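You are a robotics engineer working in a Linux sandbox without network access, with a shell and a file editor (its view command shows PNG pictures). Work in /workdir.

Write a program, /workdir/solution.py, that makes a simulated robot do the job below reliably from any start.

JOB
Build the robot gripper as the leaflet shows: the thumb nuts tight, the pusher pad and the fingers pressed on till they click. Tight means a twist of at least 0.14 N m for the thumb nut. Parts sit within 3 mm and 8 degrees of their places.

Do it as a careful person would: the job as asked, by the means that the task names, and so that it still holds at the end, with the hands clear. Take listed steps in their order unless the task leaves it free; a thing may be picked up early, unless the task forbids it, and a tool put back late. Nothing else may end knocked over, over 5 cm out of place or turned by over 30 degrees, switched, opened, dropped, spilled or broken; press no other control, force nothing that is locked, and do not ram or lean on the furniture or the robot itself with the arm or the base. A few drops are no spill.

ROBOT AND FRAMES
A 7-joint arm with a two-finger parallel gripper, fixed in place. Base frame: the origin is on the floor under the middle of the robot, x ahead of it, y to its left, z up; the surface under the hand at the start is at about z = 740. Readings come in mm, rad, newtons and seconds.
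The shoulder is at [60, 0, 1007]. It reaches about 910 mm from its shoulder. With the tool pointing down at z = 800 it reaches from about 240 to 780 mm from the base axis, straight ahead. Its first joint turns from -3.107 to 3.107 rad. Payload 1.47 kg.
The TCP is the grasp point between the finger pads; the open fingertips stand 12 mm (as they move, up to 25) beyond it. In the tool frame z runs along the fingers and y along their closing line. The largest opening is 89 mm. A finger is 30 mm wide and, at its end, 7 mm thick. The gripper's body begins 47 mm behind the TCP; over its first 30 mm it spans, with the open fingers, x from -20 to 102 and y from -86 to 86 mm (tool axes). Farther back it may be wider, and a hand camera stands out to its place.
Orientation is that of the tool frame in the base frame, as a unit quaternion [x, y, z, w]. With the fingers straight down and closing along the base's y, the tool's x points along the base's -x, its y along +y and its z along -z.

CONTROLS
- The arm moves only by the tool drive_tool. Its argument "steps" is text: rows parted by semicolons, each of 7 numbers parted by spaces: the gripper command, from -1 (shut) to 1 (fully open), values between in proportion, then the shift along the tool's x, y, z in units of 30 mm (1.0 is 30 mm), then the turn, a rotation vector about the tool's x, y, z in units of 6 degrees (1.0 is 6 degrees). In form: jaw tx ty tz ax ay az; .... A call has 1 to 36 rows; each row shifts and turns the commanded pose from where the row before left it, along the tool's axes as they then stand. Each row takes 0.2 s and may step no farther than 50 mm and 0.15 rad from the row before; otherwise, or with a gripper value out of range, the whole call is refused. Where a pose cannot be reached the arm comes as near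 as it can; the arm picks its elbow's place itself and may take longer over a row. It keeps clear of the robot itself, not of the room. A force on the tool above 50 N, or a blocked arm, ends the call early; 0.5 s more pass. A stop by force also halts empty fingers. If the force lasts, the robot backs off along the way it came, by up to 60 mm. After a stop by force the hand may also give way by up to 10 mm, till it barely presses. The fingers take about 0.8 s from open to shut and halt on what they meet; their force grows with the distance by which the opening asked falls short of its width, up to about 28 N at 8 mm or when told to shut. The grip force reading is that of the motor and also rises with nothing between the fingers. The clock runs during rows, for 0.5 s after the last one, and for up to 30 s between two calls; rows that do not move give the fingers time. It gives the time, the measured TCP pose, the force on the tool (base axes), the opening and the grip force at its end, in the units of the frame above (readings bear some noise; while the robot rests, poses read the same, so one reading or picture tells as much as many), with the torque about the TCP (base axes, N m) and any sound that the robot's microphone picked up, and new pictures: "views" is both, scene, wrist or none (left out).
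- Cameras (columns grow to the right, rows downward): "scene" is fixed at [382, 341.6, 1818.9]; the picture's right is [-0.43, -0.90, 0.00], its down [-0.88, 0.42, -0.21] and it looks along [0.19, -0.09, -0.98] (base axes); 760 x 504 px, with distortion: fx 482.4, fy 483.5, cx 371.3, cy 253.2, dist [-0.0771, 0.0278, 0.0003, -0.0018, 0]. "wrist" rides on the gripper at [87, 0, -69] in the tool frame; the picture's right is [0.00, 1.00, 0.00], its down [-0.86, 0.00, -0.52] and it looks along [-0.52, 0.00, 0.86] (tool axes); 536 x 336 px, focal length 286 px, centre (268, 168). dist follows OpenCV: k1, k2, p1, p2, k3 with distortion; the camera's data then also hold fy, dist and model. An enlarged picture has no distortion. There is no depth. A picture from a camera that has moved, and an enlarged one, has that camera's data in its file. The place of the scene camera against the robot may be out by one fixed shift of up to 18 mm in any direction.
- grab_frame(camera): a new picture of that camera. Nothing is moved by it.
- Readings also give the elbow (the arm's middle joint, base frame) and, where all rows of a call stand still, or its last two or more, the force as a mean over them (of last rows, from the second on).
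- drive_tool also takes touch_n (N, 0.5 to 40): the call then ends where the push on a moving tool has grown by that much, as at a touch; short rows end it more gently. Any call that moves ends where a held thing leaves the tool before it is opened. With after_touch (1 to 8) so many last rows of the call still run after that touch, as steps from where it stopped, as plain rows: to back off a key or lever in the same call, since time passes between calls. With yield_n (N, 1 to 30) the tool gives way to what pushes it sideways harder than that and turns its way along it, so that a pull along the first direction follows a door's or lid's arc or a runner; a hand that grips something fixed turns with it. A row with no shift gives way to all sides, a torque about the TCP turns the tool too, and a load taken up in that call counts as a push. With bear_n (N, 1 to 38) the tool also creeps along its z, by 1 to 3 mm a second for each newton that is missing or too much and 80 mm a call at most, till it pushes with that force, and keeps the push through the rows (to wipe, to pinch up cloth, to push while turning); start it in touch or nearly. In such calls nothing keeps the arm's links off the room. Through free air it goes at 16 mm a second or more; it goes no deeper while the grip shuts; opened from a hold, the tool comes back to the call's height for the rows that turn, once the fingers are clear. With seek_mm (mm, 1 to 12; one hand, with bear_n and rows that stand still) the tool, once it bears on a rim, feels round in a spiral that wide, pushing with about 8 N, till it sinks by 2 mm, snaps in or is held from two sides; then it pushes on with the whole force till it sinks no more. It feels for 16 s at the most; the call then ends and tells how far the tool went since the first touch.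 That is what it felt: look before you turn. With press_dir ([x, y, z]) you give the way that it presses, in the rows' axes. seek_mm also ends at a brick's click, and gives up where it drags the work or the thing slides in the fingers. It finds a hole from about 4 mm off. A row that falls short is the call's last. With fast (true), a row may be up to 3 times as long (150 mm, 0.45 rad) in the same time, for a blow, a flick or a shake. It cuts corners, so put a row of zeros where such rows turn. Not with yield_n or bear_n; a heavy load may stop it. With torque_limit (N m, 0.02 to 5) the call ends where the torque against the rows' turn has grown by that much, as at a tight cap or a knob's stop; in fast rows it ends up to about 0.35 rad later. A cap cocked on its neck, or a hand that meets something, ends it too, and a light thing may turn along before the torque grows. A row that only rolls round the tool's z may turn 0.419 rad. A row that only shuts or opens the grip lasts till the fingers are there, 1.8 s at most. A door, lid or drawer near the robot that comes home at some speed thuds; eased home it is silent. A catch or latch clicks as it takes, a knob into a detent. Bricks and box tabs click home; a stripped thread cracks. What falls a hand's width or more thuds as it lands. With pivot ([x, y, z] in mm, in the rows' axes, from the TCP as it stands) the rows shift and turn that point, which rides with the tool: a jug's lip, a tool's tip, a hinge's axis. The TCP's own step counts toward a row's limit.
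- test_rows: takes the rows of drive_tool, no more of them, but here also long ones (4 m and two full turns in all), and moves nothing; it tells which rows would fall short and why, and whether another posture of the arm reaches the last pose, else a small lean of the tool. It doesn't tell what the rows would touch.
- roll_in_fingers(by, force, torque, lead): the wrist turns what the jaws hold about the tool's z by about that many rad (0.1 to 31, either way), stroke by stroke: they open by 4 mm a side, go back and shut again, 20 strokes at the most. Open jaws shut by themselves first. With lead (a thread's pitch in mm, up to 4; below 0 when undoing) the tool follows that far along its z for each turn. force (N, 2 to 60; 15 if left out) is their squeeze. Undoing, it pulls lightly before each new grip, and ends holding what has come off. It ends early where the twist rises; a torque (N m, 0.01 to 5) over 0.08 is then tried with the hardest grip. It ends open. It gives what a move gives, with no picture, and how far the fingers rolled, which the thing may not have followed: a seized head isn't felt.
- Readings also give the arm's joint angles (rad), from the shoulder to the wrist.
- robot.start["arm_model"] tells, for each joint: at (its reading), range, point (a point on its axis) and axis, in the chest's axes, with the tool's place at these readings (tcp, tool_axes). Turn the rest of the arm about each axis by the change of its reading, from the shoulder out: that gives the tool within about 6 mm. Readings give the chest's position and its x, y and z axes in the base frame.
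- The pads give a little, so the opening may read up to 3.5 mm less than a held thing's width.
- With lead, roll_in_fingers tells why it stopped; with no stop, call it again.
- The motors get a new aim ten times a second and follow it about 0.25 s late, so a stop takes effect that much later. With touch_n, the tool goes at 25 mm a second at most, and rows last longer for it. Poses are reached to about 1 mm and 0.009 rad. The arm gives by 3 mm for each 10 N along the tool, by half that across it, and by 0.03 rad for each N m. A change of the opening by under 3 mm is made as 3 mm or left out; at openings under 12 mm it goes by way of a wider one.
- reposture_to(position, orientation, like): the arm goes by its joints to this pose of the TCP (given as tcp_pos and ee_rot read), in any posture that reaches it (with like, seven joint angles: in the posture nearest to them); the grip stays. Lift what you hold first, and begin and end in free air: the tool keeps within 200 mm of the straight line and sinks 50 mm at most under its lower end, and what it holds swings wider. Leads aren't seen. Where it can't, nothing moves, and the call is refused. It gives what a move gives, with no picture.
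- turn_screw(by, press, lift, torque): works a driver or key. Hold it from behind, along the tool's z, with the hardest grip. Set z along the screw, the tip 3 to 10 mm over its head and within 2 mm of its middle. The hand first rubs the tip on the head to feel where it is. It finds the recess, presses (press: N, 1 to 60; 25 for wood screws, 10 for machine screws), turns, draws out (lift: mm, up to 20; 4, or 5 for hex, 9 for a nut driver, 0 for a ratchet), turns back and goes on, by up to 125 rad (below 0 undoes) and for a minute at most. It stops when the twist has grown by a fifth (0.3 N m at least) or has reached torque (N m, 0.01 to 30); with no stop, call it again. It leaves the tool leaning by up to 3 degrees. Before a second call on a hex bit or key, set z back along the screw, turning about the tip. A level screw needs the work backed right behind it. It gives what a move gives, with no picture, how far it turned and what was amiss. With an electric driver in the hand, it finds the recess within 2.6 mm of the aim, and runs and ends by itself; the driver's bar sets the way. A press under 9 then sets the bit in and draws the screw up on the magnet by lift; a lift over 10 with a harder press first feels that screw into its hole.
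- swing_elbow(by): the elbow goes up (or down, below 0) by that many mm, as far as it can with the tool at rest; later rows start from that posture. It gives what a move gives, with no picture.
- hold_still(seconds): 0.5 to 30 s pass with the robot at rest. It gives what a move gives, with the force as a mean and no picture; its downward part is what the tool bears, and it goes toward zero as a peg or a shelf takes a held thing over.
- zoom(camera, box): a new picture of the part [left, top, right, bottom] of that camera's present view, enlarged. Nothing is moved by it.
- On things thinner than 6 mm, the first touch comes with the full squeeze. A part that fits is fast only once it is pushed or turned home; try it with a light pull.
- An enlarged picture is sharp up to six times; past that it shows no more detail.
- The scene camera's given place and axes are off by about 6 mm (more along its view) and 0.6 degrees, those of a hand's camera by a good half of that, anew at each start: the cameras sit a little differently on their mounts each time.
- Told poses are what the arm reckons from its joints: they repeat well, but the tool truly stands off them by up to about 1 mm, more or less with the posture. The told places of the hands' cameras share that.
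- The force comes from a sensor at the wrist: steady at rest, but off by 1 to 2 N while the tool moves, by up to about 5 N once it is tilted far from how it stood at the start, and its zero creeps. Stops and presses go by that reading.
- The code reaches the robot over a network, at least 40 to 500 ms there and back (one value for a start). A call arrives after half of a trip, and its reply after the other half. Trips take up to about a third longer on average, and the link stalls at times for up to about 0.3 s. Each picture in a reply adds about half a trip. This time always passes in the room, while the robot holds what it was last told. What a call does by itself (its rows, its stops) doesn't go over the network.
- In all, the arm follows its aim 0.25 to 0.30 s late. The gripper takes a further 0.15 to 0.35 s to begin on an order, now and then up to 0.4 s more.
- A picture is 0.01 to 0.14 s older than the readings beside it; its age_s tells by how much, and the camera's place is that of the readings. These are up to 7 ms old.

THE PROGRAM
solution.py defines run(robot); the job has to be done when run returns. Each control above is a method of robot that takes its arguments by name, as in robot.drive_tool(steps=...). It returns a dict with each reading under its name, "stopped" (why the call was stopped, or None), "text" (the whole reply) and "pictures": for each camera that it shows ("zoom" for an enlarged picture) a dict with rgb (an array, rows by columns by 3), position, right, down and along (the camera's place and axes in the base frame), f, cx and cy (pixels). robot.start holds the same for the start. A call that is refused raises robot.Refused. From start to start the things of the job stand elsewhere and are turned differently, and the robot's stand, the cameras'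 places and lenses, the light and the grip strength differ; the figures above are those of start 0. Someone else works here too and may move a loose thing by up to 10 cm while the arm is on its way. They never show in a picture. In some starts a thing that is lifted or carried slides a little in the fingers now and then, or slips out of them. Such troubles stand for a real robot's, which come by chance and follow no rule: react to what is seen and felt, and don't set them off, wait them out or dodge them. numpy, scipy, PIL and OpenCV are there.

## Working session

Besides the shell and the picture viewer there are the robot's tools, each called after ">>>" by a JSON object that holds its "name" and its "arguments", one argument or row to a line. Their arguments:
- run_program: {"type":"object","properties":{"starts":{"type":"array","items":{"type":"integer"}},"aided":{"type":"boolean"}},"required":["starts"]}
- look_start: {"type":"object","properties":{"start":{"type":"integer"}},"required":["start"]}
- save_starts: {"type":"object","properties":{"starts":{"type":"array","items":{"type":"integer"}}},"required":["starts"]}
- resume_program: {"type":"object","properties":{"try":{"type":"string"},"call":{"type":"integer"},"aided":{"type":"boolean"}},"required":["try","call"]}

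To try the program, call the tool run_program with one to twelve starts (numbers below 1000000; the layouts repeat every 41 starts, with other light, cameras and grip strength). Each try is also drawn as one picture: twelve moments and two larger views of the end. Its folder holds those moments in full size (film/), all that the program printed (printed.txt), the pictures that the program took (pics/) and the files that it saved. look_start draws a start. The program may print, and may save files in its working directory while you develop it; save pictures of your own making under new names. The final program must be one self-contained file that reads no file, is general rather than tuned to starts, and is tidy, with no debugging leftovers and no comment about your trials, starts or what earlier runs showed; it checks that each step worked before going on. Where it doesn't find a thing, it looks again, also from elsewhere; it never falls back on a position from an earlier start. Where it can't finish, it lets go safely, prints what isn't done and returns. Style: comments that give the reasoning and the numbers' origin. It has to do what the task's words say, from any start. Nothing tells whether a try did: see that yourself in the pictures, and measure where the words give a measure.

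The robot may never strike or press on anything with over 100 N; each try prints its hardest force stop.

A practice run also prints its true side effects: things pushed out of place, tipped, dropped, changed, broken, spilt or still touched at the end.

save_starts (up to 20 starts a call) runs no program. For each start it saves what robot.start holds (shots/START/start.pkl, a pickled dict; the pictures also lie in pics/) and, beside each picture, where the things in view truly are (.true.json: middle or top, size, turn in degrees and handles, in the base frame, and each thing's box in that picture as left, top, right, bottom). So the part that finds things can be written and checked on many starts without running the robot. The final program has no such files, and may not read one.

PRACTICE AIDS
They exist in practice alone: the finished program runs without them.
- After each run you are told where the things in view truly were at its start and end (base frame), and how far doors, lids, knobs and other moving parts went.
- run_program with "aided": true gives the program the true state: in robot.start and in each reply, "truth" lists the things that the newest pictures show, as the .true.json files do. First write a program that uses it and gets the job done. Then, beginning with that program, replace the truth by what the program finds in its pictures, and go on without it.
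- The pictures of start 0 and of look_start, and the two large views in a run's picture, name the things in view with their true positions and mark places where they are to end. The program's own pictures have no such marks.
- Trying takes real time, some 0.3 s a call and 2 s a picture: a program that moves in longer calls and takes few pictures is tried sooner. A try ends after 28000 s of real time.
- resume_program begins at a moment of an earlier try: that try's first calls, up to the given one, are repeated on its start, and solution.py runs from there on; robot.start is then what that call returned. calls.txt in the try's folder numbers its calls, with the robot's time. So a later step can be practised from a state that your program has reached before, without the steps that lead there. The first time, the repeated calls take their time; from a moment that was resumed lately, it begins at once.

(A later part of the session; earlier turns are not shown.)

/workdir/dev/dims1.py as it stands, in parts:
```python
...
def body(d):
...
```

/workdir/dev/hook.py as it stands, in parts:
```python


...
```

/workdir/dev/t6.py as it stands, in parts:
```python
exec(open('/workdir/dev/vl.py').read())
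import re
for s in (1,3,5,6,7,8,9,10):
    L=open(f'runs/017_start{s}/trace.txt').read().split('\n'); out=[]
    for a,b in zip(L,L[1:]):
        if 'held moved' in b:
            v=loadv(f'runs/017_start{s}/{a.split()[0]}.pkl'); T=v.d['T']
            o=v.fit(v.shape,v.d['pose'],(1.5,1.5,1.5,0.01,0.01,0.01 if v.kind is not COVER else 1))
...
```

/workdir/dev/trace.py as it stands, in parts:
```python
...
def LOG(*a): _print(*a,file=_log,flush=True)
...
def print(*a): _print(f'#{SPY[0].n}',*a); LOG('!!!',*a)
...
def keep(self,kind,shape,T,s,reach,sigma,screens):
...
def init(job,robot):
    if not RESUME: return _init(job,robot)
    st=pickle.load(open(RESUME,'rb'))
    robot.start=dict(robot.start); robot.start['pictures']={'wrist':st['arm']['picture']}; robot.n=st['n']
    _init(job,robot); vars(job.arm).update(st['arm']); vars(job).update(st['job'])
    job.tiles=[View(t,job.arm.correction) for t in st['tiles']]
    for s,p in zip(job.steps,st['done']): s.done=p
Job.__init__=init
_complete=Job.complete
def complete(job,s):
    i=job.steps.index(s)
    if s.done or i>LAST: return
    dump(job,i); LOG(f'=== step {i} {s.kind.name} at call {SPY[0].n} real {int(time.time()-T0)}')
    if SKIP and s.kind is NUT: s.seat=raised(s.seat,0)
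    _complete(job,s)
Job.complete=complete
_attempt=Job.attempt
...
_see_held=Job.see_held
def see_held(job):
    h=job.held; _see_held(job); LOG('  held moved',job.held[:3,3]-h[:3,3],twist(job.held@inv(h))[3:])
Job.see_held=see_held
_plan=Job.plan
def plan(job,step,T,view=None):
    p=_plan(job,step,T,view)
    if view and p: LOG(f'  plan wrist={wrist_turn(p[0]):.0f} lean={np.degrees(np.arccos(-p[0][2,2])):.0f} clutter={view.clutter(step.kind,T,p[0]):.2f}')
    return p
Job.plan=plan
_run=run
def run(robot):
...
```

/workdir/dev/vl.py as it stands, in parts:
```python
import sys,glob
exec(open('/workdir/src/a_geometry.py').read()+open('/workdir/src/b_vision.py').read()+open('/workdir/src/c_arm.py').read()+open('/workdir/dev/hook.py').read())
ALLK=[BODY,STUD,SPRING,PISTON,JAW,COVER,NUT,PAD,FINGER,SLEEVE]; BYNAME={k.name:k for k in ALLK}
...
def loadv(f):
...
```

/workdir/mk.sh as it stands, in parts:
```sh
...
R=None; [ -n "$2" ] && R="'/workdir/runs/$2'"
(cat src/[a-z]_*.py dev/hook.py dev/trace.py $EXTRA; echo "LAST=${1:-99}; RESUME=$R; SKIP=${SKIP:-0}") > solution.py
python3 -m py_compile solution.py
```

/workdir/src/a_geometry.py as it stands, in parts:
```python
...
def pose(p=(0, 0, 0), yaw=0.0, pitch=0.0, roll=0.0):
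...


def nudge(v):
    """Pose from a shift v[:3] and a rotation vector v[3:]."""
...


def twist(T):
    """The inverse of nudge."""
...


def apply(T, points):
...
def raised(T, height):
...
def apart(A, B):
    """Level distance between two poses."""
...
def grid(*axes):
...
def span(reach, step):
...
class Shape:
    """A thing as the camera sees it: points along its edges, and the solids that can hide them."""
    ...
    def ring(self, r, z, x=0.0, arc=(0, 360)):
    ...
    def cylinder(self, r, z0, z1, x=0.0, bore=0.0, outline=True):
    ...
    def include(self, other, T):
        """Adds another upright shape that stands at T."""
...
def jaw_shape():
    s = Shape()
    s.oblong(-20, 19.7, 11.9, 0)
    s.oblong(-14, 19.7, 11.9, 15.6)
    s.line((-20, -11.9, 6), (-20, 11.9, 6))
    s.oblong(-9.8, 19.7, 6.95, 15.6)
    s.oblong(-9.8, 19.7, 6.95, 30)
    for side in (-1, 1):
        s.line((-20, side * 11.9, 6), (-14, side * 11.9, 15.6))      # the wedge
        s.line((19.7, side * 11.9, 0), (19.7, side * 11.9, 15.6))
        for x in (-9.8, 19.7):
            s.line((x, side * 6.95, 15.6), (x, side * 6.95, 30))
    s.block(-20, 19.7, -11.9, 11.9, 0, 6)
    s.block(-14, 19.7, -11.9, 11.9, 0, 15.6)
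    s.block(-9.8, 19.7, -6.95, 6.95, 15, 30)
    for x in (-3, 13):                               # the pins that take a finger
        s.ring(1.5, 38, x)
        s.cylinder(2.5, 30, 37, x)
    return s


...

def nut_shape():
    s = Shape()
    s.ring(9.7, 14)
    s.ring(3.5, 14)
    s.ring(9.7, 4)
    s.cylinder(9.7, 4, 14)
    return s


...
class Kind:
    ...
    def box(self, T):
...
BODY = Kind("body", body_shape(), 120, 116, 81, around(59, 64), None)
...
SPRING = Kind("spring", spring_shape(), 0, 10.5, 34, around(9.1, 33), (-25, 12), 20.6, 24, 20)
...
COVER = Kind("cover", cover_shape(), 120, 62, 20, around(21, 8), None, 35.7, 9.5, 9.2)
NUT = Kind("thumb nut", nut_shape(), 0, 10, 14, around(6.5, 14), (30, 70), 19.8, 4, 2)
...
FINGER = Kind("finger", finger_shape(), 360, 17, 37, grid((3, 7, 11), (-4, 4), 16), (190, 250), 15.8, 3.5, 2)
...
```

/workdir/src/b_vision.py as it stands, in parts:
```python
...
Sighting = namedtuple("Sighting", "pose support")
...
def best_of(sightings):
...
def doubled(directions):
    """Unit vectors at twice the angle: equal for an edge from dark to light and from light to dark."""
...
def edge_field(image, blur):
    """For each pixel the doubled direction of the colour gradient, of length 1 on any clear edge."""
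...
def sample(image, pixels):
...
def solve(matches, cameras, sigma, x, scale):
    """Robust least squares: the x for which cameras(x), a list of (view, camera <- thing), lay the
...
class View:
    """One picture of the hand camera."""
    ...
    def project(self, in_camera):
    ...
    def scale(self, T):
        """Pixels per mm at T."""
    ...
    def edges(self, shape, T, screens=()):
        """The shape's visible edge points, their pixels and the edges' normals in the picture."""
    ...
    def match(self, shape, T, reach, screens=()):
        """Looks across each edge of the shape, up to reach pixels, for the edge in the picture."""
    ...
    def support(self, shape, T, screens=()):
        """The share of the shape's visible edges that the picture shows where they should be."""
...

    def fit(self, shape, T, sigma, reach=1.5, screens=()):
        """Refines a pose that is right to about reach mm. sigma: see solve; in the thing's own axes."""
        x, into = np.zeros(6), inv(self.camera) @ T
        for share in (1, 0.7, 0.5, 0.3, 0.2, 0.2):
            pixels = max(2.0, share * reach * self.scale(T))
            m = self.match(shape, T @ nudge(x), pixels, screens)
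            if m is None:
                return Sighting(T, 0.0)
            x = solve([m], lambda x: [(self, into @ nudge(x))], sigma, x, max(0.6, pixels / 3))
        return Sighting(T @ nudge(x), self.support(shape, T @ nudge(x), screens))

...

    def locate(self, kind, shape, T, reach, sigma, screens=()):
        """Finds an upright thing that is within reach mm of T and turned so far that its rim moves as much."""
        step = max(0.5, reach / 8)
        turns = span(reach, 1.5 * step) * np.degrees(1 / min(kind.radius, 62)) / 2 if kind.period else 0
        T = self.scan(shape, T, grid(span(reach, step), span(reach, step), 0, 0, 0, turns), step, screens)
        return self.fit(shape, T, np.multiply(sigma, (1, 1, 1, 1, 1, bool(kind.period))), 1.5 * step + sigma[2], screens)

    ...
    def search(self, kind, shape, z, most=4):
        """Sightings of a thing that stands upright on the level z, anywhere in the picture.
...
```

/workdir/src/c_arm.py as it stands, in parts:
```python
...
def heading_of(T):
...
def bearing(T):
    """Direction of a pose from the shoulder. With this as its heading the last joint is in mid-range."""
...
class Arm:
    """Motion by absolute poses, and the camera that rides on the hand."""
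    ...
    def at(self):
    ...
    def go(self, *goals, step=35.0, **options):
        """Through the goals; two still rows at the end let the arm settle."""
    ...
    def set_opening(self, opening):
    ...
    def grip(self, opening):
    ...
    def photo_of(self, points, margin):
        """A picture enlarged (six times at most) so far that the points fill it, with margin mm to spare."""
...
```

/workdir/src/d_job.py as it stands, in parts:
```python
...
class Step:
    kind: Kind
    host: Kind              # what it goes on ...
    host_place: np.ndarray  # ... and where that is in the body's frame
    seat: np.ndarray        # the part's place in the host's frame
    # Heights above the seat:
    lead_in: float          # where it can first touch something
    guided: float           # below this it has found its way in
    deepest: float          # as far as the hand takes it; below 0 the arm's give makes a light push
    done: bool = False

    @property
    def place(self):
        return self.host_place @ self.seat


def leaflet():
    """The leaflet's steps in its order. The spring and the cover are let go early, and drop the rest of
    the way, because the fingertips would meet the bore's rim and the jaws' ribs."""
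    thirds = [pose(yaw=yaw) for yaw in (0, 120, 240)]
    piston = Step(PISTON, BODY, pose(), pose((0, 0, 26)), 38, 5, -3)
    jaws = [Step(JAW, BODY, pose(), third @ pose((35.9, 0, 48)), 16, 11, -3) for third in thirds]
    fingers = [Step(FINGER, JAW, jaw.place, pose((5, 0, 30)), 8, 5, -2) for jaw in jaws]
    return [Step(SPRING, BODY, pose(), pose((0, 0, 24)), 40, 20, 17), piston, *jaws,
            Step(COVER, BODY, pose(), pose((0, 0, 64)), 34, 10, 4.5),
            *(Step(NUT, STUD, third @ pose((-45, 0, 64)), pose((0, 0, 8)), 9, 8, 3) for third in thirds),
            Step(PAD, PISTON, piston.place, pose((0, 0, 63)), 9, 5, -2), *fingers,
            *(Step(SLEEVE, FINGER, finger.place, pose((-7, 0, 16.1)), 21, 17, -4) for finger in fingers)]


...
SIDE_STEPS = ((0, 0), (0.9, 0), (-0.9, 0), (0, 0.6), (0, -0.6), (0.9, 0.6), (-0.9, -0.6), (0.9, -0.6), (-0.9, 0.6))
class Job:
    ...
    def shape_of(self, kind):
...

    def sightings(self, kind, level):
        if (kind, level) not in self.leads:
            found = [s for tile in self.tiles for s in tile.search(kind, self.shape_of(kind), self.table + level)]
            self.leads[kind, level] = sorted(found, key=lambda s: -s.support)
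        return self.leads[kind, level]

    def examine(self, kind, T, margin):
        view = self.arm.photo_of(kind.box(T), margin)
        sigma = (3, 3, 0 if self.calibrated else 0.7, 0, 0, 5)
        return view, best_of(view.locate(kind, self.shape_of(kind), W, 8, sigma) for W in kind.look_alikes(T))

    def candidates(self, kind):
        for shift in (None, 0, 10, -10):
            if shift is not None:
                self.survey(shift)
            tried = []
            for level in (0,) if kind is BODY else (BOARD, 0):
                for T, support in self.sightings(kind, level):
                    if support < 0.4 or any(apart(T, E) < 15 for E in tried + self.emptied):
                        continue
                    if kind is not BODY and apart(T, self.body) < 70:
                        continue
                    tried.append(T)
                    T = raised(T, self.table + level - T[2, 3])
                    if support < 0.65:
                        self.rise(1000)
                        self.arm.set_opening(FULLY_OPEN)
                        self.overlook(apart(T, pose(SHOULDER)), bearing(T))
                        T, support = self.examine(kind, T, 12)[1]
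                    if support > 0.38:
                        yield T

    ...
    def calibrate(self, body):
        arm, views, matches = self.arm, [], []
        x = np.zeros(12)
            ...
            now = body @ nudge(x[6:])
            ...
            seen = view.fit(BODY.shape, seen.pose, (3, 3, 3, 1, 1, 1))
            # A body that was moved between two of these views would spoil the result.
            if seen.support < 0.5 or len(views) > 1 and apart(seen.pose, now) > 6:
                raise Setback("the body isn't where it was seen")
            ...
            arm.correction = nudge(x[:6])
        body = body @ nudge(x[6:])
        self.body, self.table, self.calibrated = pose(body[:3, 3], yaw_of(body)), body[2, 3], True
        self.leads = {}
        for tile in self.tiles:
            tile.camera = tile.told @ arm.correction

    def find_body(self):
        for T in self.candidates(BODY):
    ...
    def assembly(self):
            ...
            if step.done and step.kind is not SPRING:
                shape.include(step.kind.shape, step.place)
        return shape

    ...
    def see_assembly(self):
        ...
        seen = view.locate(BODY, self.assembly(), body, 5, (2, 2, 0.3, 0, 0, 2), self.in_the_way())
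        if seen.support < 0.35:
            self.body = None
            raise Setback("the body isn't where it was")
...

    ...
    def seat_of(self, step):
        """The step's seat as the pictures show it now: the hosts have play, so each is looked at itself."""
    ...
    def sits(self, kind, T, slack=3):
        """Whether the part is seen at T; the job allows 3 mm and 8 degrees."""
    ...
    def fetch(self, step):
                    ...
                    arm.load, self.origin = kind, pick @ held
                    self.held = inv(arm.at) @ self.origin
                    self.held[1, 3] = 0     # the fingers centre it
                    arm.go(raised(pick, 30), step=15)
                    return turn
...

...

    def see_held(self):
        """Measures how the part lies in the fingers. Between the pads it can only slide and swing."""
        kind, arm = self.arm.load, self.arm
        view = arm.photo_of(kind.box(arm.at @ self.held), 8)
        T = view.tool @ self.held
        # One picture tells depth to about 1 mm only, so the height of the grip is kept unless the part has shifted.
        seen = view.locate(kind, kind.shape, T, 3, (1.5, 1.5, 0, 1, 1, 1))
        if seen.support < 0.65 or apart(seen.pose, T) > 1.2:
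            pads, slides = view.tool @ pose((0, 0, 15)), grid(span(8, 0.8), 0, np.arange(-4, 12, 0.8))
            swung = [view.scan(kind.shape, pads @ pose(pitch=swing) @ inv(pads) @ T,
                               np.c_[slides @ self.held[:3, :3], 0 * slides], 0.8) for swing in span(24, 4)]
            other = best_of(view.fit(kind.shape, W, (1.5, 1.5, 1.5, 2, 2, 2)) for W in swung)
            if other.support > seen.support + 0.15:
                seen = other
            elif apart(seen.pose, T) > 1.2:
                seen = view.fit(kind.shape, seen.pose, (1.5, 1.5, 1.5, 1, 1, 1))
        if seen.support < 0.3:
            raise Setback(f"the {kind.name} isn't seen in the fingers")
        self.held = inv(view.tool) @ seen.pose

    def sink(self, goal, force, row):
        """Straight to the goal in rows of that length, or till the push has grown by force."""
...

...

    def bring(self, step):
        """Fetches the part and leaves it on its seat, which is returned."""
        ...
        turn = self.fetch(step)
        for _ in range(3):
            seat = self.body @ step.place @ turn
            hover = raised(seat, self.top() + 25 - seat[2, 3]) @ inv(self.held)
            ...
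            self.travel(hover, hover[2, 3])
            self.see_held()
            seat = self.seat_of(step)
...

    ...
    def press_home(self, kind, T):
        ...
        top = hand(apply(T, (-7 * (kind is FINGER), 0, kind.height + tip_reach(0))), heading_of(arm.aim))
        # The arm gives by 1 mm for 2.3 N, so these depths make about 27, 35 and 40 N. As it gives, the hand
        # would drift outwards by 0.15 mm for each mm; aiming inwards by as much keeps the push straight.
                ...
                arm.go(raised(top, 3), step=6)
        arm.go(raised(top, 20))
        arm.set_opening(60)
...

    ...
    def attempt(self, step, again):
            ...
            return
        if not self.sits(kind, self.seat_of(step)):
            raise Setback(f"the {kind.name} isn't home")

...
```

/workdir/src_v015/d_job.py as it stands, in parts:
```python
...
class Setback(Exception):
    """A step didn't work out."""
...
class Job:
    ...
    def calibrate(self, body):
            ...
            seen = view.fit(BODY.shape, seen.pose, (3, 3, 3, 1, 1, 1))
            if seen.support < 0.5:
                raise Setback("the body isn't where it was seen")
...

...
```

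```bash
cd /workdir && python3 - <<'EOF'
def sub(s,a,b,new):
    i=s.index(a); j=s.index(b,i); return s[:i]+new+s[j:]
s=open('src/b_vision.py').read()
s=sub(s,"    def fit(self, shape","    def locate(self",'''    def fit(self, shape, T, sigma, reach=1.5, screens=(), axes=None):
        """Refines a pose that is right to about reach mm. sigma: see solve; in those axes, or the thing's own."""
        axes = T if axes is None else axes
        x, into, rest = np.zeros(6), inv(self.camera) @ axes, inv(axes) @ T
        for share in (1, 0.7, 0.5, 0.3, 0.2, 0.2):
            pixels = max(2.0, share * reach * self.scale(T))
            m = self.match(shape, axes @ nudge(x) @ rest, pixels, screens)
            if m is None:
                return Sighting(T, 0.0)
            x = solve([m], lambda x: [(self, into @ nudge(x) @ rest)], sigma, x, max(0.6, pixels / 3))
        T = axes @ nudge(x) @ rest
        return Sighting(T, self.support(shape, T, screens))

    def scan(self, shape, T, trials, step, screens=(), axes=None):
        """Of the trial nudges of T (step mm apart), the one that lays most of the shape on edges."""
        axes = T if axes is None else axes
        points, _, normals = self.edges(shape, T, screens)
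        if len(points) < 12:
            return T
        some = slice(None, None, 1 + len(points) // 200)
        points, normals = apply(inv(axes) @ T, points[some]), normals[some]
        field = edge_field(self.image, max(0.7, 0.5 * step * self.scale(T)))
        turned = Rotation.from_rotvec(trials[:, 3:], degrees=True).as_matrix() @ points.T
        uv = self.project(apply(inv(self.camera) @ axes, turned.transpose(0, 2, 1) + trials[:, None, :3]))
        return axes @ nudge(trials[(sample(field, uv) * doubled(normals)).sum((1, 2)).argmax()]) @ inv(axes) @ T

''')
open('src/b_vision.py','w').write(s)

s=open('src/a_geometry.py').read()
s=s.replace('''def nut_shape():''','''def fitted_cover_shape():
    """The cover on the body. It is black on black there, but for its outer rim."""
    s = Shape()
    s.ring(62, 8)
    s.cylinder(62, 0, 8, outline=False)
    s.cylinder(17.85, 8, 20, outline=False)
    return s


def nut_shape():''')
open('src/a_geometry.py','w').write(s)

s=open('src/d_job.py').read()
s=sub(s,"    # Heights above the seat:","    done: bool",'''    # Heights above the seat:
    lead_in: float          # where it can first touch something
    guided: float           # below this it has found its way in, and may be pushed firmly
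    rest: float             # where it is let go
''')
s=s.replace("(0, 0, 26)), 38, 5, -3)","(0, 0, 26)), 38, 20, 0)").replace("16, 11, -3)","16, 13, 0)").replace("8, 5, -2)","8, 7, 1.5)").replace("40, 20, 17)","40, 0, 17)").replace("34, 10, 4.5)","34, 0, 4.5)").replace("9, 8, 3)","9, 0, 6)").replace("9, 5, -2)","9, 7, 1.5)").replace("21, 17, -4)","21, 18, 0)")
s=s.replace("shape.include(step.kind.shape, step.place)","shape.include(fitted_cover_shape() if step.kind is COVER else step.kind.shape, step.place)")
s=sub(s,"    def sightings(self","    def examine(self",'''    def sightings(self, kind, level):
        """Those of the last survey, one for each place. The sure ones come first, and of them the nearest
        to the body, so that a part isn't carried over its fellows."""
        if (kind, level) not in self.leads:
            found = [s for tile in self.tiles for s in tile.search(kind, self.shape_of(kind), self.table + level)]
            found = [s for s in found if s.support > 0.4 and s is best_of(o for o in found if apart(o.pose, s.pose) < 15)]
            self.leads[kind, level] = sorted(found, key=lambda s: (
                max(0.65 - s.support, 0), -s.support if kind is BODY else apart(s.pose, self.body)))
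        return self.leads[kind, level]

''')
s=s.replace("if support < 0.4 or any(apart(T, E) < 15","if any(apart(T, E) < 15")
s=s.replace('''            # A body that was moved between two of these views would spoil the result.
            if seen.support < 0.5 or len(views) > 1 and apart(seen.pose, now) > 6:''','''            if seen.support < 0.5:''')
s=s.replace('''        body = body @ nudge(x[6:])
        self.body, self.table''','''        body = body @ nudge(x[6:])
        for view in views:
            view.camera = view.told @ arm.correction
            if view.support(BODY.shape, body) < 0.2:
                arm.correction = np.eye(4)
                raise Setback("the body was moved between two views")
        self.body, self.table''')
s=s.replace("        if seen.support < 0.35:\n            self.body = None","        if seen.support < 0.3:\n            self.body = None")
s=s.replace('''                    self.held = inv(arm.at) @ self.origin
                    self.held[1, 3] = 0     # the fingers centre it
''','''                    # The pads centre and square the part; the rest of the arm's miss stays in the grip.
                    self.held = nudge(twist(inv(arm.at) @ pick) * (1, 0, 1, 0, 1, 0)) @ held
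''')
s=sub(s,"    def see_held(self):","    def sink(self",'''    def see_held(self, doubt):
        """Measures how the part lies in the fingers. Between the pads it can only slide and swing, and a
        round one turn. One picture tells depth to about 1 mm only, so unless there is doubt a shift is
        put down to the likeliest cause, a slide along the fingers."""
        kind = self.arm.load
        view = self.arm.photo_of(kind.box(self.arm.at @ self.held), 8)
        T, pads, turns = view.tool @ self.held, view.tool @ pose((0, 0, 15)), kind is COVER

        def look(T, trials, sigma):
            T = view.scan(kind.shape, T, trials, 0.6, axes=pads)
            return view.fit(kind.shape, T, sigma, 1.2, axes=pads)

        seen = look(T, grid(0, span(0.6, 0.6), np.arange(-1.2, 8, 0.4), 0, 0, span(6 * turns, 0.5)),
                    (0.08, 0.3, 0.25, 0, 0.2, turns))
        if doubt or seen.support < 0.45:
            slides = grid(span(6, 0.6), 0, np.arange(-4.2, 9, 0.6), 0, 0, span(6 * turns, 1))
            other = best_of(look(pads @ pose(pitch=swing) @ inv(pads) @ T, slides, (1, 0.3, 1, 0, 1, turns))
                            for swing in span(24, 3))
            if other.support > seen.support + (0 if doubt else 0.15):
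                seen = other
        if seen.support < 0.25:
            raise Setback(f"the {kind.name} isn't seen in the fingers")
        self.held = inv(view.tool) @ seen.pose

''')
s=sub(s,"        arm = self.arm\n        for side_step","    def bring(self",'''        arm = self.arm
        # Aiming 3.5 mm too deep makes a light push, by the arm's give. Not where the fingertips are what would touch.
        deepest = step.rest - (0 if step.kind in (SPRING, COVER) else 3.5)
        for side_step in SIDE_STEPS:
            aim = pose(apply(pose(yaw=heading_of(goal)), (*side_step, 0))) @ goal
            arm.go(raised(aim, step.lead_in + 8), raised(aim, step.lead_in + 3))
            # Gently at first: a part that stands on a rim swings in the fingers under about 10 N.
            self.sink(raised(aim, deepest), 6, 2)
            if step.rest + 1.2 < arm.at[2, 3] - aim[2, 3] < step.guided:
                self.sink(raised(aim, deepest - 3), 16, 2)
            if arm.at[2, 3] - aim[2, 3] < step.rest + 2.3:
                return True
            arm.go(raised(aim, step.lead_in + 8))
        return False

''')
s=s.replace("        for _ in range(3):\n            seat = self.body","        for doubt in (False, True, True):\n            seat = self.body").replace("self.see_held()","self.see_held(doubt)")
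s=sub(s,"        # The arm gives by 1 mm for 2.3 N","        arm.go(raised(top, 20))",'''        # A finger's post stands 7 mm off its middle and is 37 mm high: only a push that slants outwards
        # bears on both pins alike.
        slant = 0.15 * T[:3, 0] * (kind is FINGER)
        # The arm gives by 1 mm for about 1.6 N, so these depths make about 20 to 38 N. As it gives, the hand
        # would drift away from the shoulder by 0.3 mm for each mm, so it aims inwards by as much.
        way = apply(pose(yaw=bearing(top)), (-0.3, 0, -1)) + slant
        arm.set_opening(0)
        arm.go(raised(top, 30), raised(top, 3), step=8)
        for depth in (13, 17, 21, 24):
            if not arm.clicked:
                unloaded = np.array(arm.reading["ft_force"])
                self.sink(pose(depth * way) @ top, 38, 1.5)
                force = np.array(arm.reading["ft_force"]) - unloaded
                if force[2] > 10:   # gives way to what was felt sideways, beyond the slant that is wanted
                    way[:2] += 0.75 * (force[:2] / force[2] + slant[:2])
                arm.go(raised(top, 3), step=6)
''')
s=s.replace('''        if not self.sits(kind, self.seat_of(step)):''','''        if not self.sits(kind, seat):''')
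open('src/d_job.py','w').write(s)

s=open('dev/trace.py').read()
s=s.replace("    if SKIP and s.kind is NUT: s.seat=raised(s.seat,0)\n    _complete(job,s)","    _complete(job,s)\n    if SKIP and s.kind is NUT: s.seat=raised(s.seat,6)")
s=s.replace("    for s,p in zip(job.steps,st['done']): s.done=p","    for s,p in zip(job.steps,st['done']):\n        s.done=p\n        if p and SKIP and s.kind is NUT: s.seat=raised(s.seat,6)")
s=sub(s,"def see_held(job):","Job.see_held=","""def see_held(job,doubt):
    h=job.held; k=job.arm.load; _see_held(job,doubt); v=LASTV[0]; T=v.tool@job.held
    keep(v,k,k.shape,v.tool@h,Sighting(T,v.support(k.shape,T)),0,None,[]); LOG('  held moved',job.held[:3,3]-h[:3,3],twist(job.held@inv(h))[3:])
LASTV=[None]; _photo=Arm.photo
def photo(a,box): LASTV[0]=_photo(a,box); return LASTV[0]
Arm.photo=photo
""")
s=s.replace("np.arccos(-p[0][2,2])","np.arccos(min(1,-p[0][2,2]))")
s=s.replace("_run=run","""_cal=Job.calibrate
def cal(job,b):
    sup=View.support; out=[]
    def spy(v,*a): out.append(sup(v,*a)); return out[-1]
    View.support=spy
    try: _cal(job,b)
    finally: View.support=sup; LOG('cal',twist(job.arm.correction),job.table,np.array(out[-4:]))
Job.calibrate=cal
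_run=run""")
open('dev/trace.py','w').write(s)
EOF
cat > dev/t7.py <<'EOF'
exec(open('/workdir/dev/vl.py').read()); exec(open('/workdir/src/d_job.py').read())
import types
for s in (1,3,5,6,7,8,9,10):
    L=open(f'runs/017_start{s}/trace.txt').read().split('\n'); out=[]
    for a,b in zip(L,L[1:]):
        if 'held moved' in b:
            v=loadv(f'runs/017_start{s}/{a.split()[0]}.pkl'); h=inv(v.tool)@v.d['T']
            j=Job.__new__(Job); j.held=h; j.arm=types.SimpleNamespace(load=v.kind,at=v.tool,photo_of=lambda *a:v)
            try: j.see_held(False)
            except Setback: out.append('FAIL'); continue
            d=j.held[:3,3]-h[:3,3]; r=twist(j.held@inv(h))[3:]
            out.append(f'{v.kind.name[:3]}{v.support(v.shape,v.tool@j.held):.2f}({d[0]:.1f},{d[1]:.1f},{d[2]:.1f}|{r[1]:.1f},{r[2]:.1f})'.replace('0.','.').replace(',-.0)',')').replace(',.0)',')'))
    print(s,' '.join(out))
EOF
time python3 dev/t7.py
```

```text
1 spr.52(.1,.5,.6|.1) pis.65(.2,.1,.2|.2) jaw.75(.1,.2,1.2|.1) jaw.91(-.0,.2,.2|-.1) jaw.83(.0,.1,.6|-.0) cov.69(.0,.2,-.1|.1) thu.78(-.0,.4,-.5|.0) thu.70(.0,.3,-.2|-.0) thu.76(.0,.3,-.6|.0) pus.85(-.0,.2,-.0|.1) fin.58(.0,.2,.8|.0) fin.66(.0,.4,.1|.0) fin.79(.0,.2,.3|.1) sle.72(-.0,.2,-.2|.0) sle.73(-.0,.2,.1|.0) sle.66(-.0,.1,-.0|-.0)
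3 spr.60(.0,.2,.3|.0) pis.65(.3,.3,.5|.2) jaw.83(-.0,.1,.4|-.0) jaw.88(.1,.1,1.1|.1) jaw.68(.1,-.1,1.1|.1) cov.63(.3,.0,.3|.0,.1) thu.61(.0,.1,-1.2|.1) thu.77(-.0,.1,-.3|.0) thu.82(-.0,.2,-.2|.0) pus.83(.0,.2,.2|.0) fin.75(.0,.3,.1|.0) fin.78(.0,.1,.1|.1) fin.52(.0,.0,1.2|.0) fin.61(-.0,.0,.0|-.0) sle.74(-.1,.2,.0|-.1) sle.82(.0,.1,.3|.0) sle.69(-.1,.2,-.2|-.1)
5 spr.60(.0,.0,.0|-.0) pis.74(.0,-.0,.0|.0) jaw.84(.0,-.2,.5|.0) jaw.74(-.0,-.3,.7|-.1) jaw.78(-.0,-.2,.2|.0) cov.70(-.1,-.2,2.2|-.0,2.2) cov.59(-.3,.1,.9|-.6,3.9) thu.71(-.0,-.1,-1.3|-.0) thu.87(-.0,-.2,.3|-.0) thu.77(.0,-.4,.1|.0) pus.84(-.0,-.2,.0|-.0) fin.79(.0,-.2,.1|.1) fin.34(.0,-.3,.1|.0) fin.57(-.0,-.1,.7|.0) sle.85(.0,-.2,.3|.1) sle.54(-.0,-.1,.0|-.1) sle.79(-.0,-.3,.3|-.0)
6 spr.59(.0,-.1,.6|.1) pis.63(.1,-.2,1.2|.1) jaw.69(-.0,-.4,.2|-.0) jaw.65(-.0,-.4,.4|-.0) jaw.63(.0,-.6,.5|.0) cov.63(-1.0,-.4,.7|-.6,-.2) thu.83(-.0,-.5,.2|.0) thu.66(.0,-.5,.5|-.0) thu.84(-.0,-.7,.4|.0) pus.77(-.0,-.5,.1|.0) fin.64(-.0,-.6,-.4|.0) fin.60(.0,-.5,.2|.1) fin.62(.0,-.5,.2|.1) sle.67(-.0,-.4,.5|-.0) sle.72(.0,-.4,.4|.1) sle.66(-.0,-.3,.7|-.0)
7 spr.56(.0,.3,.4|.0) pis.67(-.1,-.1,-.3|-.1) jaw.80(-.0,.0,.2|-.0) jaw.55(-.0,.2,.2|-.0) jaw.82(-.0,.1,.6|-.0) cov.56(-.0,.1,.4|-.1,.1) thu.89(-.0,.1,.3|.0) thu.79(-.0,.1,.6|-.0) thu.65(.0,.3,.1|.0) pus.78(-.0,.3,-.1|-.1) fin.72(-.0,.2,-.0|.0) fin.37(-.0,.0,-.3|-.1) fin.69(.0,.2,.4|.0) sle.65(-.0,.2,.5|-.0) sle.60(-.0,.1,.3|-.0) sle.70(-.1,.2,-.1|-.1)
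8 spr.58(-.1,-.6,-.3|-.1) pis.66(.1,-.7,-.7|.1) jaw.73(-.0,-.6,-.3|-.0) jaw.80(.0,-.6,.2|.1) jaw.67(.0,-.6,-.4|.0) cov.77(-.0,-.5,-.6|.1,-.1) thu.78(-.0,-.7,.0|.0) thu.78(.0,-.6,-.0|.0) thu.93(-.0,-.6,-.0|-.0) pus.77(.0,-.6,-.4|.1) fin.75(.0,-.6,.5|.1) fin.76(.0,-.5,.5|.0) fin.68(.0,-.6,.2|.0)
9 spr.57(.0,-.1,.5|.0) pis.73(-.0,-.1,-.1|-.0) jaw.91(-.0,.1,.5|-.0) jaw.84(-.1,-.0,.5|-.1) jaw.70(.0,-.1,.2|-.0) cov.69(-.1,-.1,.1|-.0,.1) thu.81(-.0,-.0,-.2|.0) thu.91(-.0,-.1,-.1|-.0) thu.76(.0,-.1,-.4|.0) pus.85(-.0,-.0,-.1|.1) fin.77(.0,.1,.3|.1) fin.65(.0,-.2,.0|.0)
10 spr.51(.0,.2,.8|.1) pis.73(.2,.3,.5|.1) jaw.77(.1,.3,.1|.1) jaw.61(.0,.2,-.1|.0) jaw.64(-.0,.2,.4|-.0) cov.64(.1,.1,.7|-.1,.1) thu.68(.0,.0,.2|-.0) thu.85(-.0,.1,.2|.0) thu.91(.0,.2,.4|.1) pus.85(-.0,.2,.4|.1) fin.45(-.0,.1,2.5|-.0) fin.57(-1.1,.1,2.9|-1.8) fin.49(.0,-.2,.1|.0) sle.73(-.1,.1,.4|-.1) sle.61(-.0,.2,.4|-.0) sle.64(-.0,.1,-.1|-.1)
real	0m4.817s
user	0m4.747s
sys	0m0.278s
```

```bash
cd /workdir && cat mk.sh && wc -l src/*.py dev/*.py && cat src/a_geometry.py
```

```text
#!/bin/bash
# [SKIP=1] mk.sh LAST [RESUME_STATE]
cd /workdir
R=None; [ -n "$2" ] && R="'/workdir/runs/$2'"
(cat src/[a-z]_*.py dev/hook.py dev/trace.py $EXTRA; echo "LAST=${1:-99}; RESUME=$R; SKIP=${SKIP:-0}") > solution.py
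python3 -m py_compile solution.py
  324 src/a_geometry.py
  218 src/b_vision.py
  150 src/c_arm.py
  454 src/d_job.py
   22 dev/dims1.py
   54 dev/dims2.py
  137 dev/dl.py
   20 dev/e1.py
   29 dev/e2.py
    8 dev/e3.py
   25 dev/e4.py
   15 dev/e5.py
    8 dev/e6.py
   16 dev/hook.py
   19 dev/kin0.py
   47 dev/lib0.py
   52 dev/lib1.py
   26 dev/t1.py
   26 dev/t2.py
    9 dev/t3.py
   13 dev/t4.py
   14 dev/t5.py
   11 dev/t6.py
   13 dev/t7.py
  102 dev/trace.py
   85 dev/vis1.py
   10 dev/vl.py
   14 dev/x1.py
 1921 total
import itertools
import re
from collections import namedtuple
from contextlib import suppress
from dataclasses import dataclass
from functools import cached_property

import cv2
import numpy as np
from numpy.linalg import inv, norm
from scipy.spatial.transform import Rotation


# ------------------------------------------------------------------ geometry
# Poses are 4 x 4 matrices; lengths are in mm, angles in degrees.

def pose(p=(0, 0, 0), yaw=0.0, pitch=0.0, roll=0.0):
    T = np.eye(4)
    T[:3, :3] = Rotation.from_euler("ZYX", [yaw, pitch, roll], degrees=True).as_matrix()
    T[:3, 3] = p
    return T


def nudge(v):
    """Pose from a shift v[:3] and a rotation vector v[3:]."""
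    T = np.eye(4)
    T[:3, :3] = Rotation.from_rotvec(np.array(v[3:6], float), degrees=True).as_matrix()
    T[:3, 3] = v[:3]
    return T


def twist(T):
    """The inverse of nudge."""
    return np.r_[T[:3, 3], Rotation.from_matrix(T[:3, :3]).as_rotvec(degrees=True)]


def apply(T, points):
    return np.asarray(points, float) @ T[:3, :3].T + T[:3, 3]


def raised(T, height):
    return pose((0, 0, height)) @ T


def wrap(angle, period=360.0):
    return (angle + period / 2) % period - period / 2


def yaw_of(T):
    return np.degrees(np.arctan2(-T[0, 1], T[1, 1]))


def apart(A, B):
    """Level distance between two poses."""
    return norm(A[:2, 3] - B[:2, 3])


def grid(*axes):
    return np.array(list(itertools.product(*map(np.atleast_1d, axes))), float)


def span(reach, step):
    return np.arange(-round(reach / step), round(reach / step) + 1) * step


# -------------------------------------------------------------------- shapes

class Shape:
    """A thing as the camera sees it: points along its edges, and the solids that can hide them."""

    def __init__(self):
        self.points, self.tangents = np.zeros((0, 3)), np.zeros((0, 3))
        self.flanks = []    # upright cylinders, whose outline depends on the viewpoint
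        self.solids = []

    def edge(self, points, tangents):
        self.points = np.vstack([self.points, points])
        self.tangents = np.vstack([self.tangents, tangents])

    def ring(self, r, z, x=0.0, arc=(0, 360)):
        n = int((16 + 2 * r) * (arc[1] - arc[0]) / 360)
        a = np.radians(arc[0] + (np.arange(n) + 0.5) / n * (arc[1] - arc[0]))
        self.edge(np.c_[x + r * np.cos(a), r * np.sin(a), np.full(n, z)], np.c_[-np.sin(a), np.cos(a), 0 * a])

    def line(self, a, b):
        a, d = np.array(a, float), np.subtract(b, a)
        n = max(3, int(norm(d) / 2))
        self.edge(a + np.outer(np.arange(1, n + 1) / (n + 1), d), np.tile(d / norm(d), (n, 1)))

    def oblong(self, x0, x1, half, z):
        corners = [(x0, -half, z), (x1, -half, z), (x1, half, z), (x0, half, z)]
        for i in range(4):
            self.line(corners[i - 1], corners[i])

    def cylinder(self, r, z0, z1, x=0.0, bore=0.0, outline=True):
        self.solids.append((pose((-x, 0, 0)), np.array([-r, -r, z0]), np.array([r, r, z1]), bore))
        if outline:
            self.flanks.append((np.array([x, 0, z0]), r, z1 - z0))

    def block(self, x0, x1, y0, y1, z0, z1):
        self.solids.append((np.eye(4), np.array([x0, y0, z0]), np.array([x1, y1, z1]), None))

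    def include(self, other, T):
        """Adds another upright shape that stands at T."""
        self.edge(apply(T, other.points), other.tangents @ T[:3, :3].T)
        self.flanks += [(apply(T, foot), r, height) for foot, r, height in other.flanks]
        self.solids += [(into @ inv(T), *rest) for into, *rest in other.solids]
        return self

    def outline(self, eye):
        """Edge points and their tangents, with the cylinders' flanks as seen from eye."""
        points, tangents = [self.points], [self.tangents]
        for foot, r, height in self.flanks:
            d = eye[:2] - foot[:2]
            n = int(np.clip(height / 2, 3, 12))
            for side in (-1, 1):
                a = np.arctan2(d[1], d[0]) + side * np.arccos(min(1.0, r / norm(d)))
                rise = np.outer(np.arange(1, n + 1) / (n + 1), (0, 0, height))
                points.append(foot + (r * np.cos(a), r * np.sin(a), 0) + rise)
                tangents.append(np.tile((0.0, 0.0, 1.0), (n, 1)))
        return np.vstack(points), np.vstack(tangents)

    def hides(self, points, eye, grow):
        """Which points have one of the solids, grown by that much, between them and the eye."""
        hidden = np.zeros(len(points), bool)
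        for into, low, high, bore in self.solids:
            start = apply(into, points)
            ray = apply(into, eye) - start
            ray[np.abs(ray) < 1e-9] = 1e-9
            t0, t1 = (low - grow - start) / ray, (high + grow - start) / ray
            enter, leave = np.minimum(t0, t1).max(1), np.maximum(t0, t1).min(1)
            if bore is not None:
                a, b = (ray[:, :2] ** 2).sum(1), (start[:, :2] * ray[:, :2]).sum(1)
                root = np.sqrt(np.maximum(b * b - a * ((start[:, :2] ** 2).sum(1) - (high[0] + grow) ** 2), 0))
                enter, leave = np.maximum(enter, (-b - root) / a), np.minimum(leave, (-b + root) / a)
                widest = np.maximum(*(norm(start[:, :2] + t[:, None] * ray[:, :2], axis=1)
                                      for t in (np.maximum(enter, 0), leave)))
                leave[widest < bore - grow] = -1     # the ray stays within the bore
            hidden |= (leave > enter) & (leave > 0) & (enter < 1)
        return hidden


# The sizes below were measured on the parts with the hand camera, from several sides, to about
# 0.2 mm. Each part's origin is the middle of its underside; its x points away from the gripper's axis.

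def stud_shape():
    s = Shape()
    s.ring(2, 17)
    s.cylinder(2.95, 1, 16)
    return s


def body_shape():
    s, third = Shape(), Shape()
    s.ring(62, 64)
    s.cylinder(62, 0, 64, bore=23.2, outline=False)
    for y in (-12.3, 12.3):                          # a jaw's slot
        third.line((21, y, 64), (56.3, y, 64))
    third.line((56.3, -12.3, 64), (56.3, 12.3, 64))
    third.ring(23.2, 64, arc=(36, 84))
    third.include(stud_shape(), pose((-45, 0, 64)))
    for yaw in (0, 120, 240):
        s.include(third, pose(yaw=yaw))
    return s


def spring_shape():
    s = Shape()
    s.ring(10.3, 32.3)
    s.ring(7.85, 32.3)
    s.ring(10.3, 1.5)
    s.cylinder(10.3, 1.5, 32.3)
    return s


def piston_shape():
    s = Shape()
    for r, z0, z1 in ((21.75, 1, 21.3), (15, 21.3, 37.6), (8, 37.6, 70.5)):
        s.ring(r, z0)
        s.ring(r, z1)
        s.cylinder(r, z0, z1)
    s.ring(6.5, 72)
    return s


def jaw_shape():
    s = Shape()
    s.oblong(-20, 19.7, 11.9, 0)
    s.oblong(-14, 19.7, 11.9, 15.6)
    s.line((-20, -11.9, 6), (-20, 11.9, 6))
    s.oblong(-9.8, 19.7, 6.95, 15.6)
    s.oblong(-9.8, 19.7, 6.95, 30)
    for side in (-1, 1):
        s.line((-20, side * 11.9, 6), (-14, side * 11.9, 15.6))      # the wedge
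        s.line((19.7, side * 11.9, 0), (19.7, side * 11.9, 15.6))
        for x in (-9.8, 19.7):
            s.line((x, side * 6.95, 15.6), (x, side * 6.95, 30))
    s.block(-20, 19.7, -11.9, 11.9, 0, 6)
    s.block(-14, 19.7, -11.9, 11.9, 0, 15.6)
    s.block(-9.8, 19.7, -6.95, 6.95, 15, 30)
    for x in (-3, 13):                               # the pins that take a finger
        s.ring(1.5, 38, x)
        s.cylinder(2.5, 30, 37, x)
    return s


def cover_shape():
    s, third = Shape(), Shape()
    for r, z0, z1 in ((62, 0, 8), (17.85, 8, 20)):
        s.ring(r, z0)
        s.ring(r, z1)
        s.cylinder(r, z0, z1, bore=8.6)
    s.ring(8.6, 20)
    third.oblong(25, 57, 7.7, 8)
    third.ring(3.45, 8, x=-45)
    for yaw in (0, 120, 240):
        s.include(third, pose(yaw=yaw))
    return s


def fitted_cover_shape():
    """The cover on the body. It is black on black there, but for its outer rim."""
    s = Shape()
    s.ring(62, 8)
    s.cylinder(62, 0, 8, outline=False)
    s.cylinder(17.85, 8, 20, outline=False)
    return s


def nut_shape():
    s = Shape()
    s.ring(9.7, 14)
    s.ring(3.5, 14)
    s.ring(9.7, 4)
    s.cylinder(9.7, 4, 14)
    return s


def pad_shape():
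    s = Shape()
    s.ring(13, 0)
    s.ring(13, 14.5)
    s.ring(11.5, 16)
    s.cylinder(13, 0, 14.5)
    s.cylinder(11.5, 14, 16, outline=False)
    return s


def finger_shape():
    s = Shape()
    s.oblong(-14.9, 14.9, 7.9, 0)
    s.oblong(-14.9, 14.9, 7.9, 16.1)
    for x, y in grid((-14.9, 14.9), (-7.9, 7.9)):
        s.line((x, y, 0), (x, y, 16.1))
    s.block(-14.9, 14.9, -7.9, 7.9, 0, 16.1)
    s.cylinder(5, 16.1, 35.5, x=-7)                  # the post that takes a sleeve
    s.ring(5, 35.5, x=-7)
    s.ring(3.5, 37, x=-7)
    return s


def sleeve_shape():
    s = Shape()
    s.ring(9, 0.3)
    s.ring(9, 19.8)
    s.ring(5.25, 18.9)
    s.cylinder(9, 0.3, 19.8, bore=6.5)
    return s


def tip_reach(opening):
    """How far the fingertips stand beyond the TCP (felt out on the bench: the fingers swing on links)."""
    return np.interp(opening, (20, 30, 40, 50, 70, 89), (24.9, 24.6, 23.8, 22.4, 18.5, 12.0))


def hand_shape(opening):
    """The robot's own fingers in the tool frame, as far as they get in the camera's way."""
    s, tip, y = Shape(), tip_reach(opening), opening / 2
    for y0, y1, z in ((y, y + 7, tip), (y, y + 13, tip - 18), (y, y + 30, tip - 32)):
        s.block(-15, 15, y0, y1, -47, z)
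        s.block(-15, 15, -y1, -y0, -47, z)
    return s


@dataclass(eq=False)
class Kind:
    name: str
    shape: Shape
    period: float       # the turn after which it looks the same; 0 for a round thing
    radius: float
    height: float
    spots: tuple        # points on its top at which its colour is read
    hue: tuple          # range of hue there (degrees), or None for grey, white and black
    width: float = 0    # between the pads
    tips: float = 0     # height on the part of the fingertips that hold it ...
    floor: float = 0    # ... and what no corner of them may go below
    middle: float = 0   # x of the grip

    def look_alikes(self, T):
        """A jaw's or finger's top is nearly alike both ways round, and the body's three ways round
        differ only by what is fitted: only the whole shape tells which."""
        if self is BODY:
            return [T @ pose(yaw=yaw) for yaw in (0, 120, 240)]
        return [T, T @ pose((2 * self.middle, 0, 0), 180)] if self.period == 360 else [T]

    def box(self, T):
        r = min(self.radius, 62)
        return apply(T, [*around(r, 0), *around(r, self.height)])


def around(r, z):
    return tuple((r * np.cos(a), r * np.sin(a), z) for a in np.arange(12) * np.pi / 6)


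BODY = Kind("body", body_shape(), 120, 116, 81, around(59, 64), None)
STUD = Kind("stud", stud_shape(), 0, 3, 17, (), None)
SPRING = Kind("spring", spring_shape(), 0, 10.5, 34, around(9.1, 33), (-25, 12), 20.6, 24, 20)
PISTON = Kind("piston", piston_shape(), 0, 22, 72, around(18.5, 21.3), (28, 70), 16, 47, 42)
JAW = Kind("jaw", jaw_shape(), 360, 23, 38, grid((-7, 5, 17), (-4.5, 4.5), 30), None, 14, 18, 17.5, 5)
COVER = Kind("cover", cover_shape(), 120, 62, 20, around(21, 8), None, 35.7, 9.5, 9.2)
NUT = Kind("thumb nut", nut_shape(), 0, 10, 14, around(6.5, 14), (30, 70), 19.8, 4, 2)
PAD = Kind("pusher pad", pad_shape(), 0, 13, 16, around(7, 16), None, 26, 4, 2)
FINGER = Kind("finger", finger_shape(), 360, 17, 37, grid((3, 7, 11), (-4, 4), 16), (190, 250), 15.8, 3.5, 2)
SLEEVE = Kind("sleeve", sleeve_shape(), 0, 9, 20, around(7.7, 20), (8, 32), 18, 11, 9)
```

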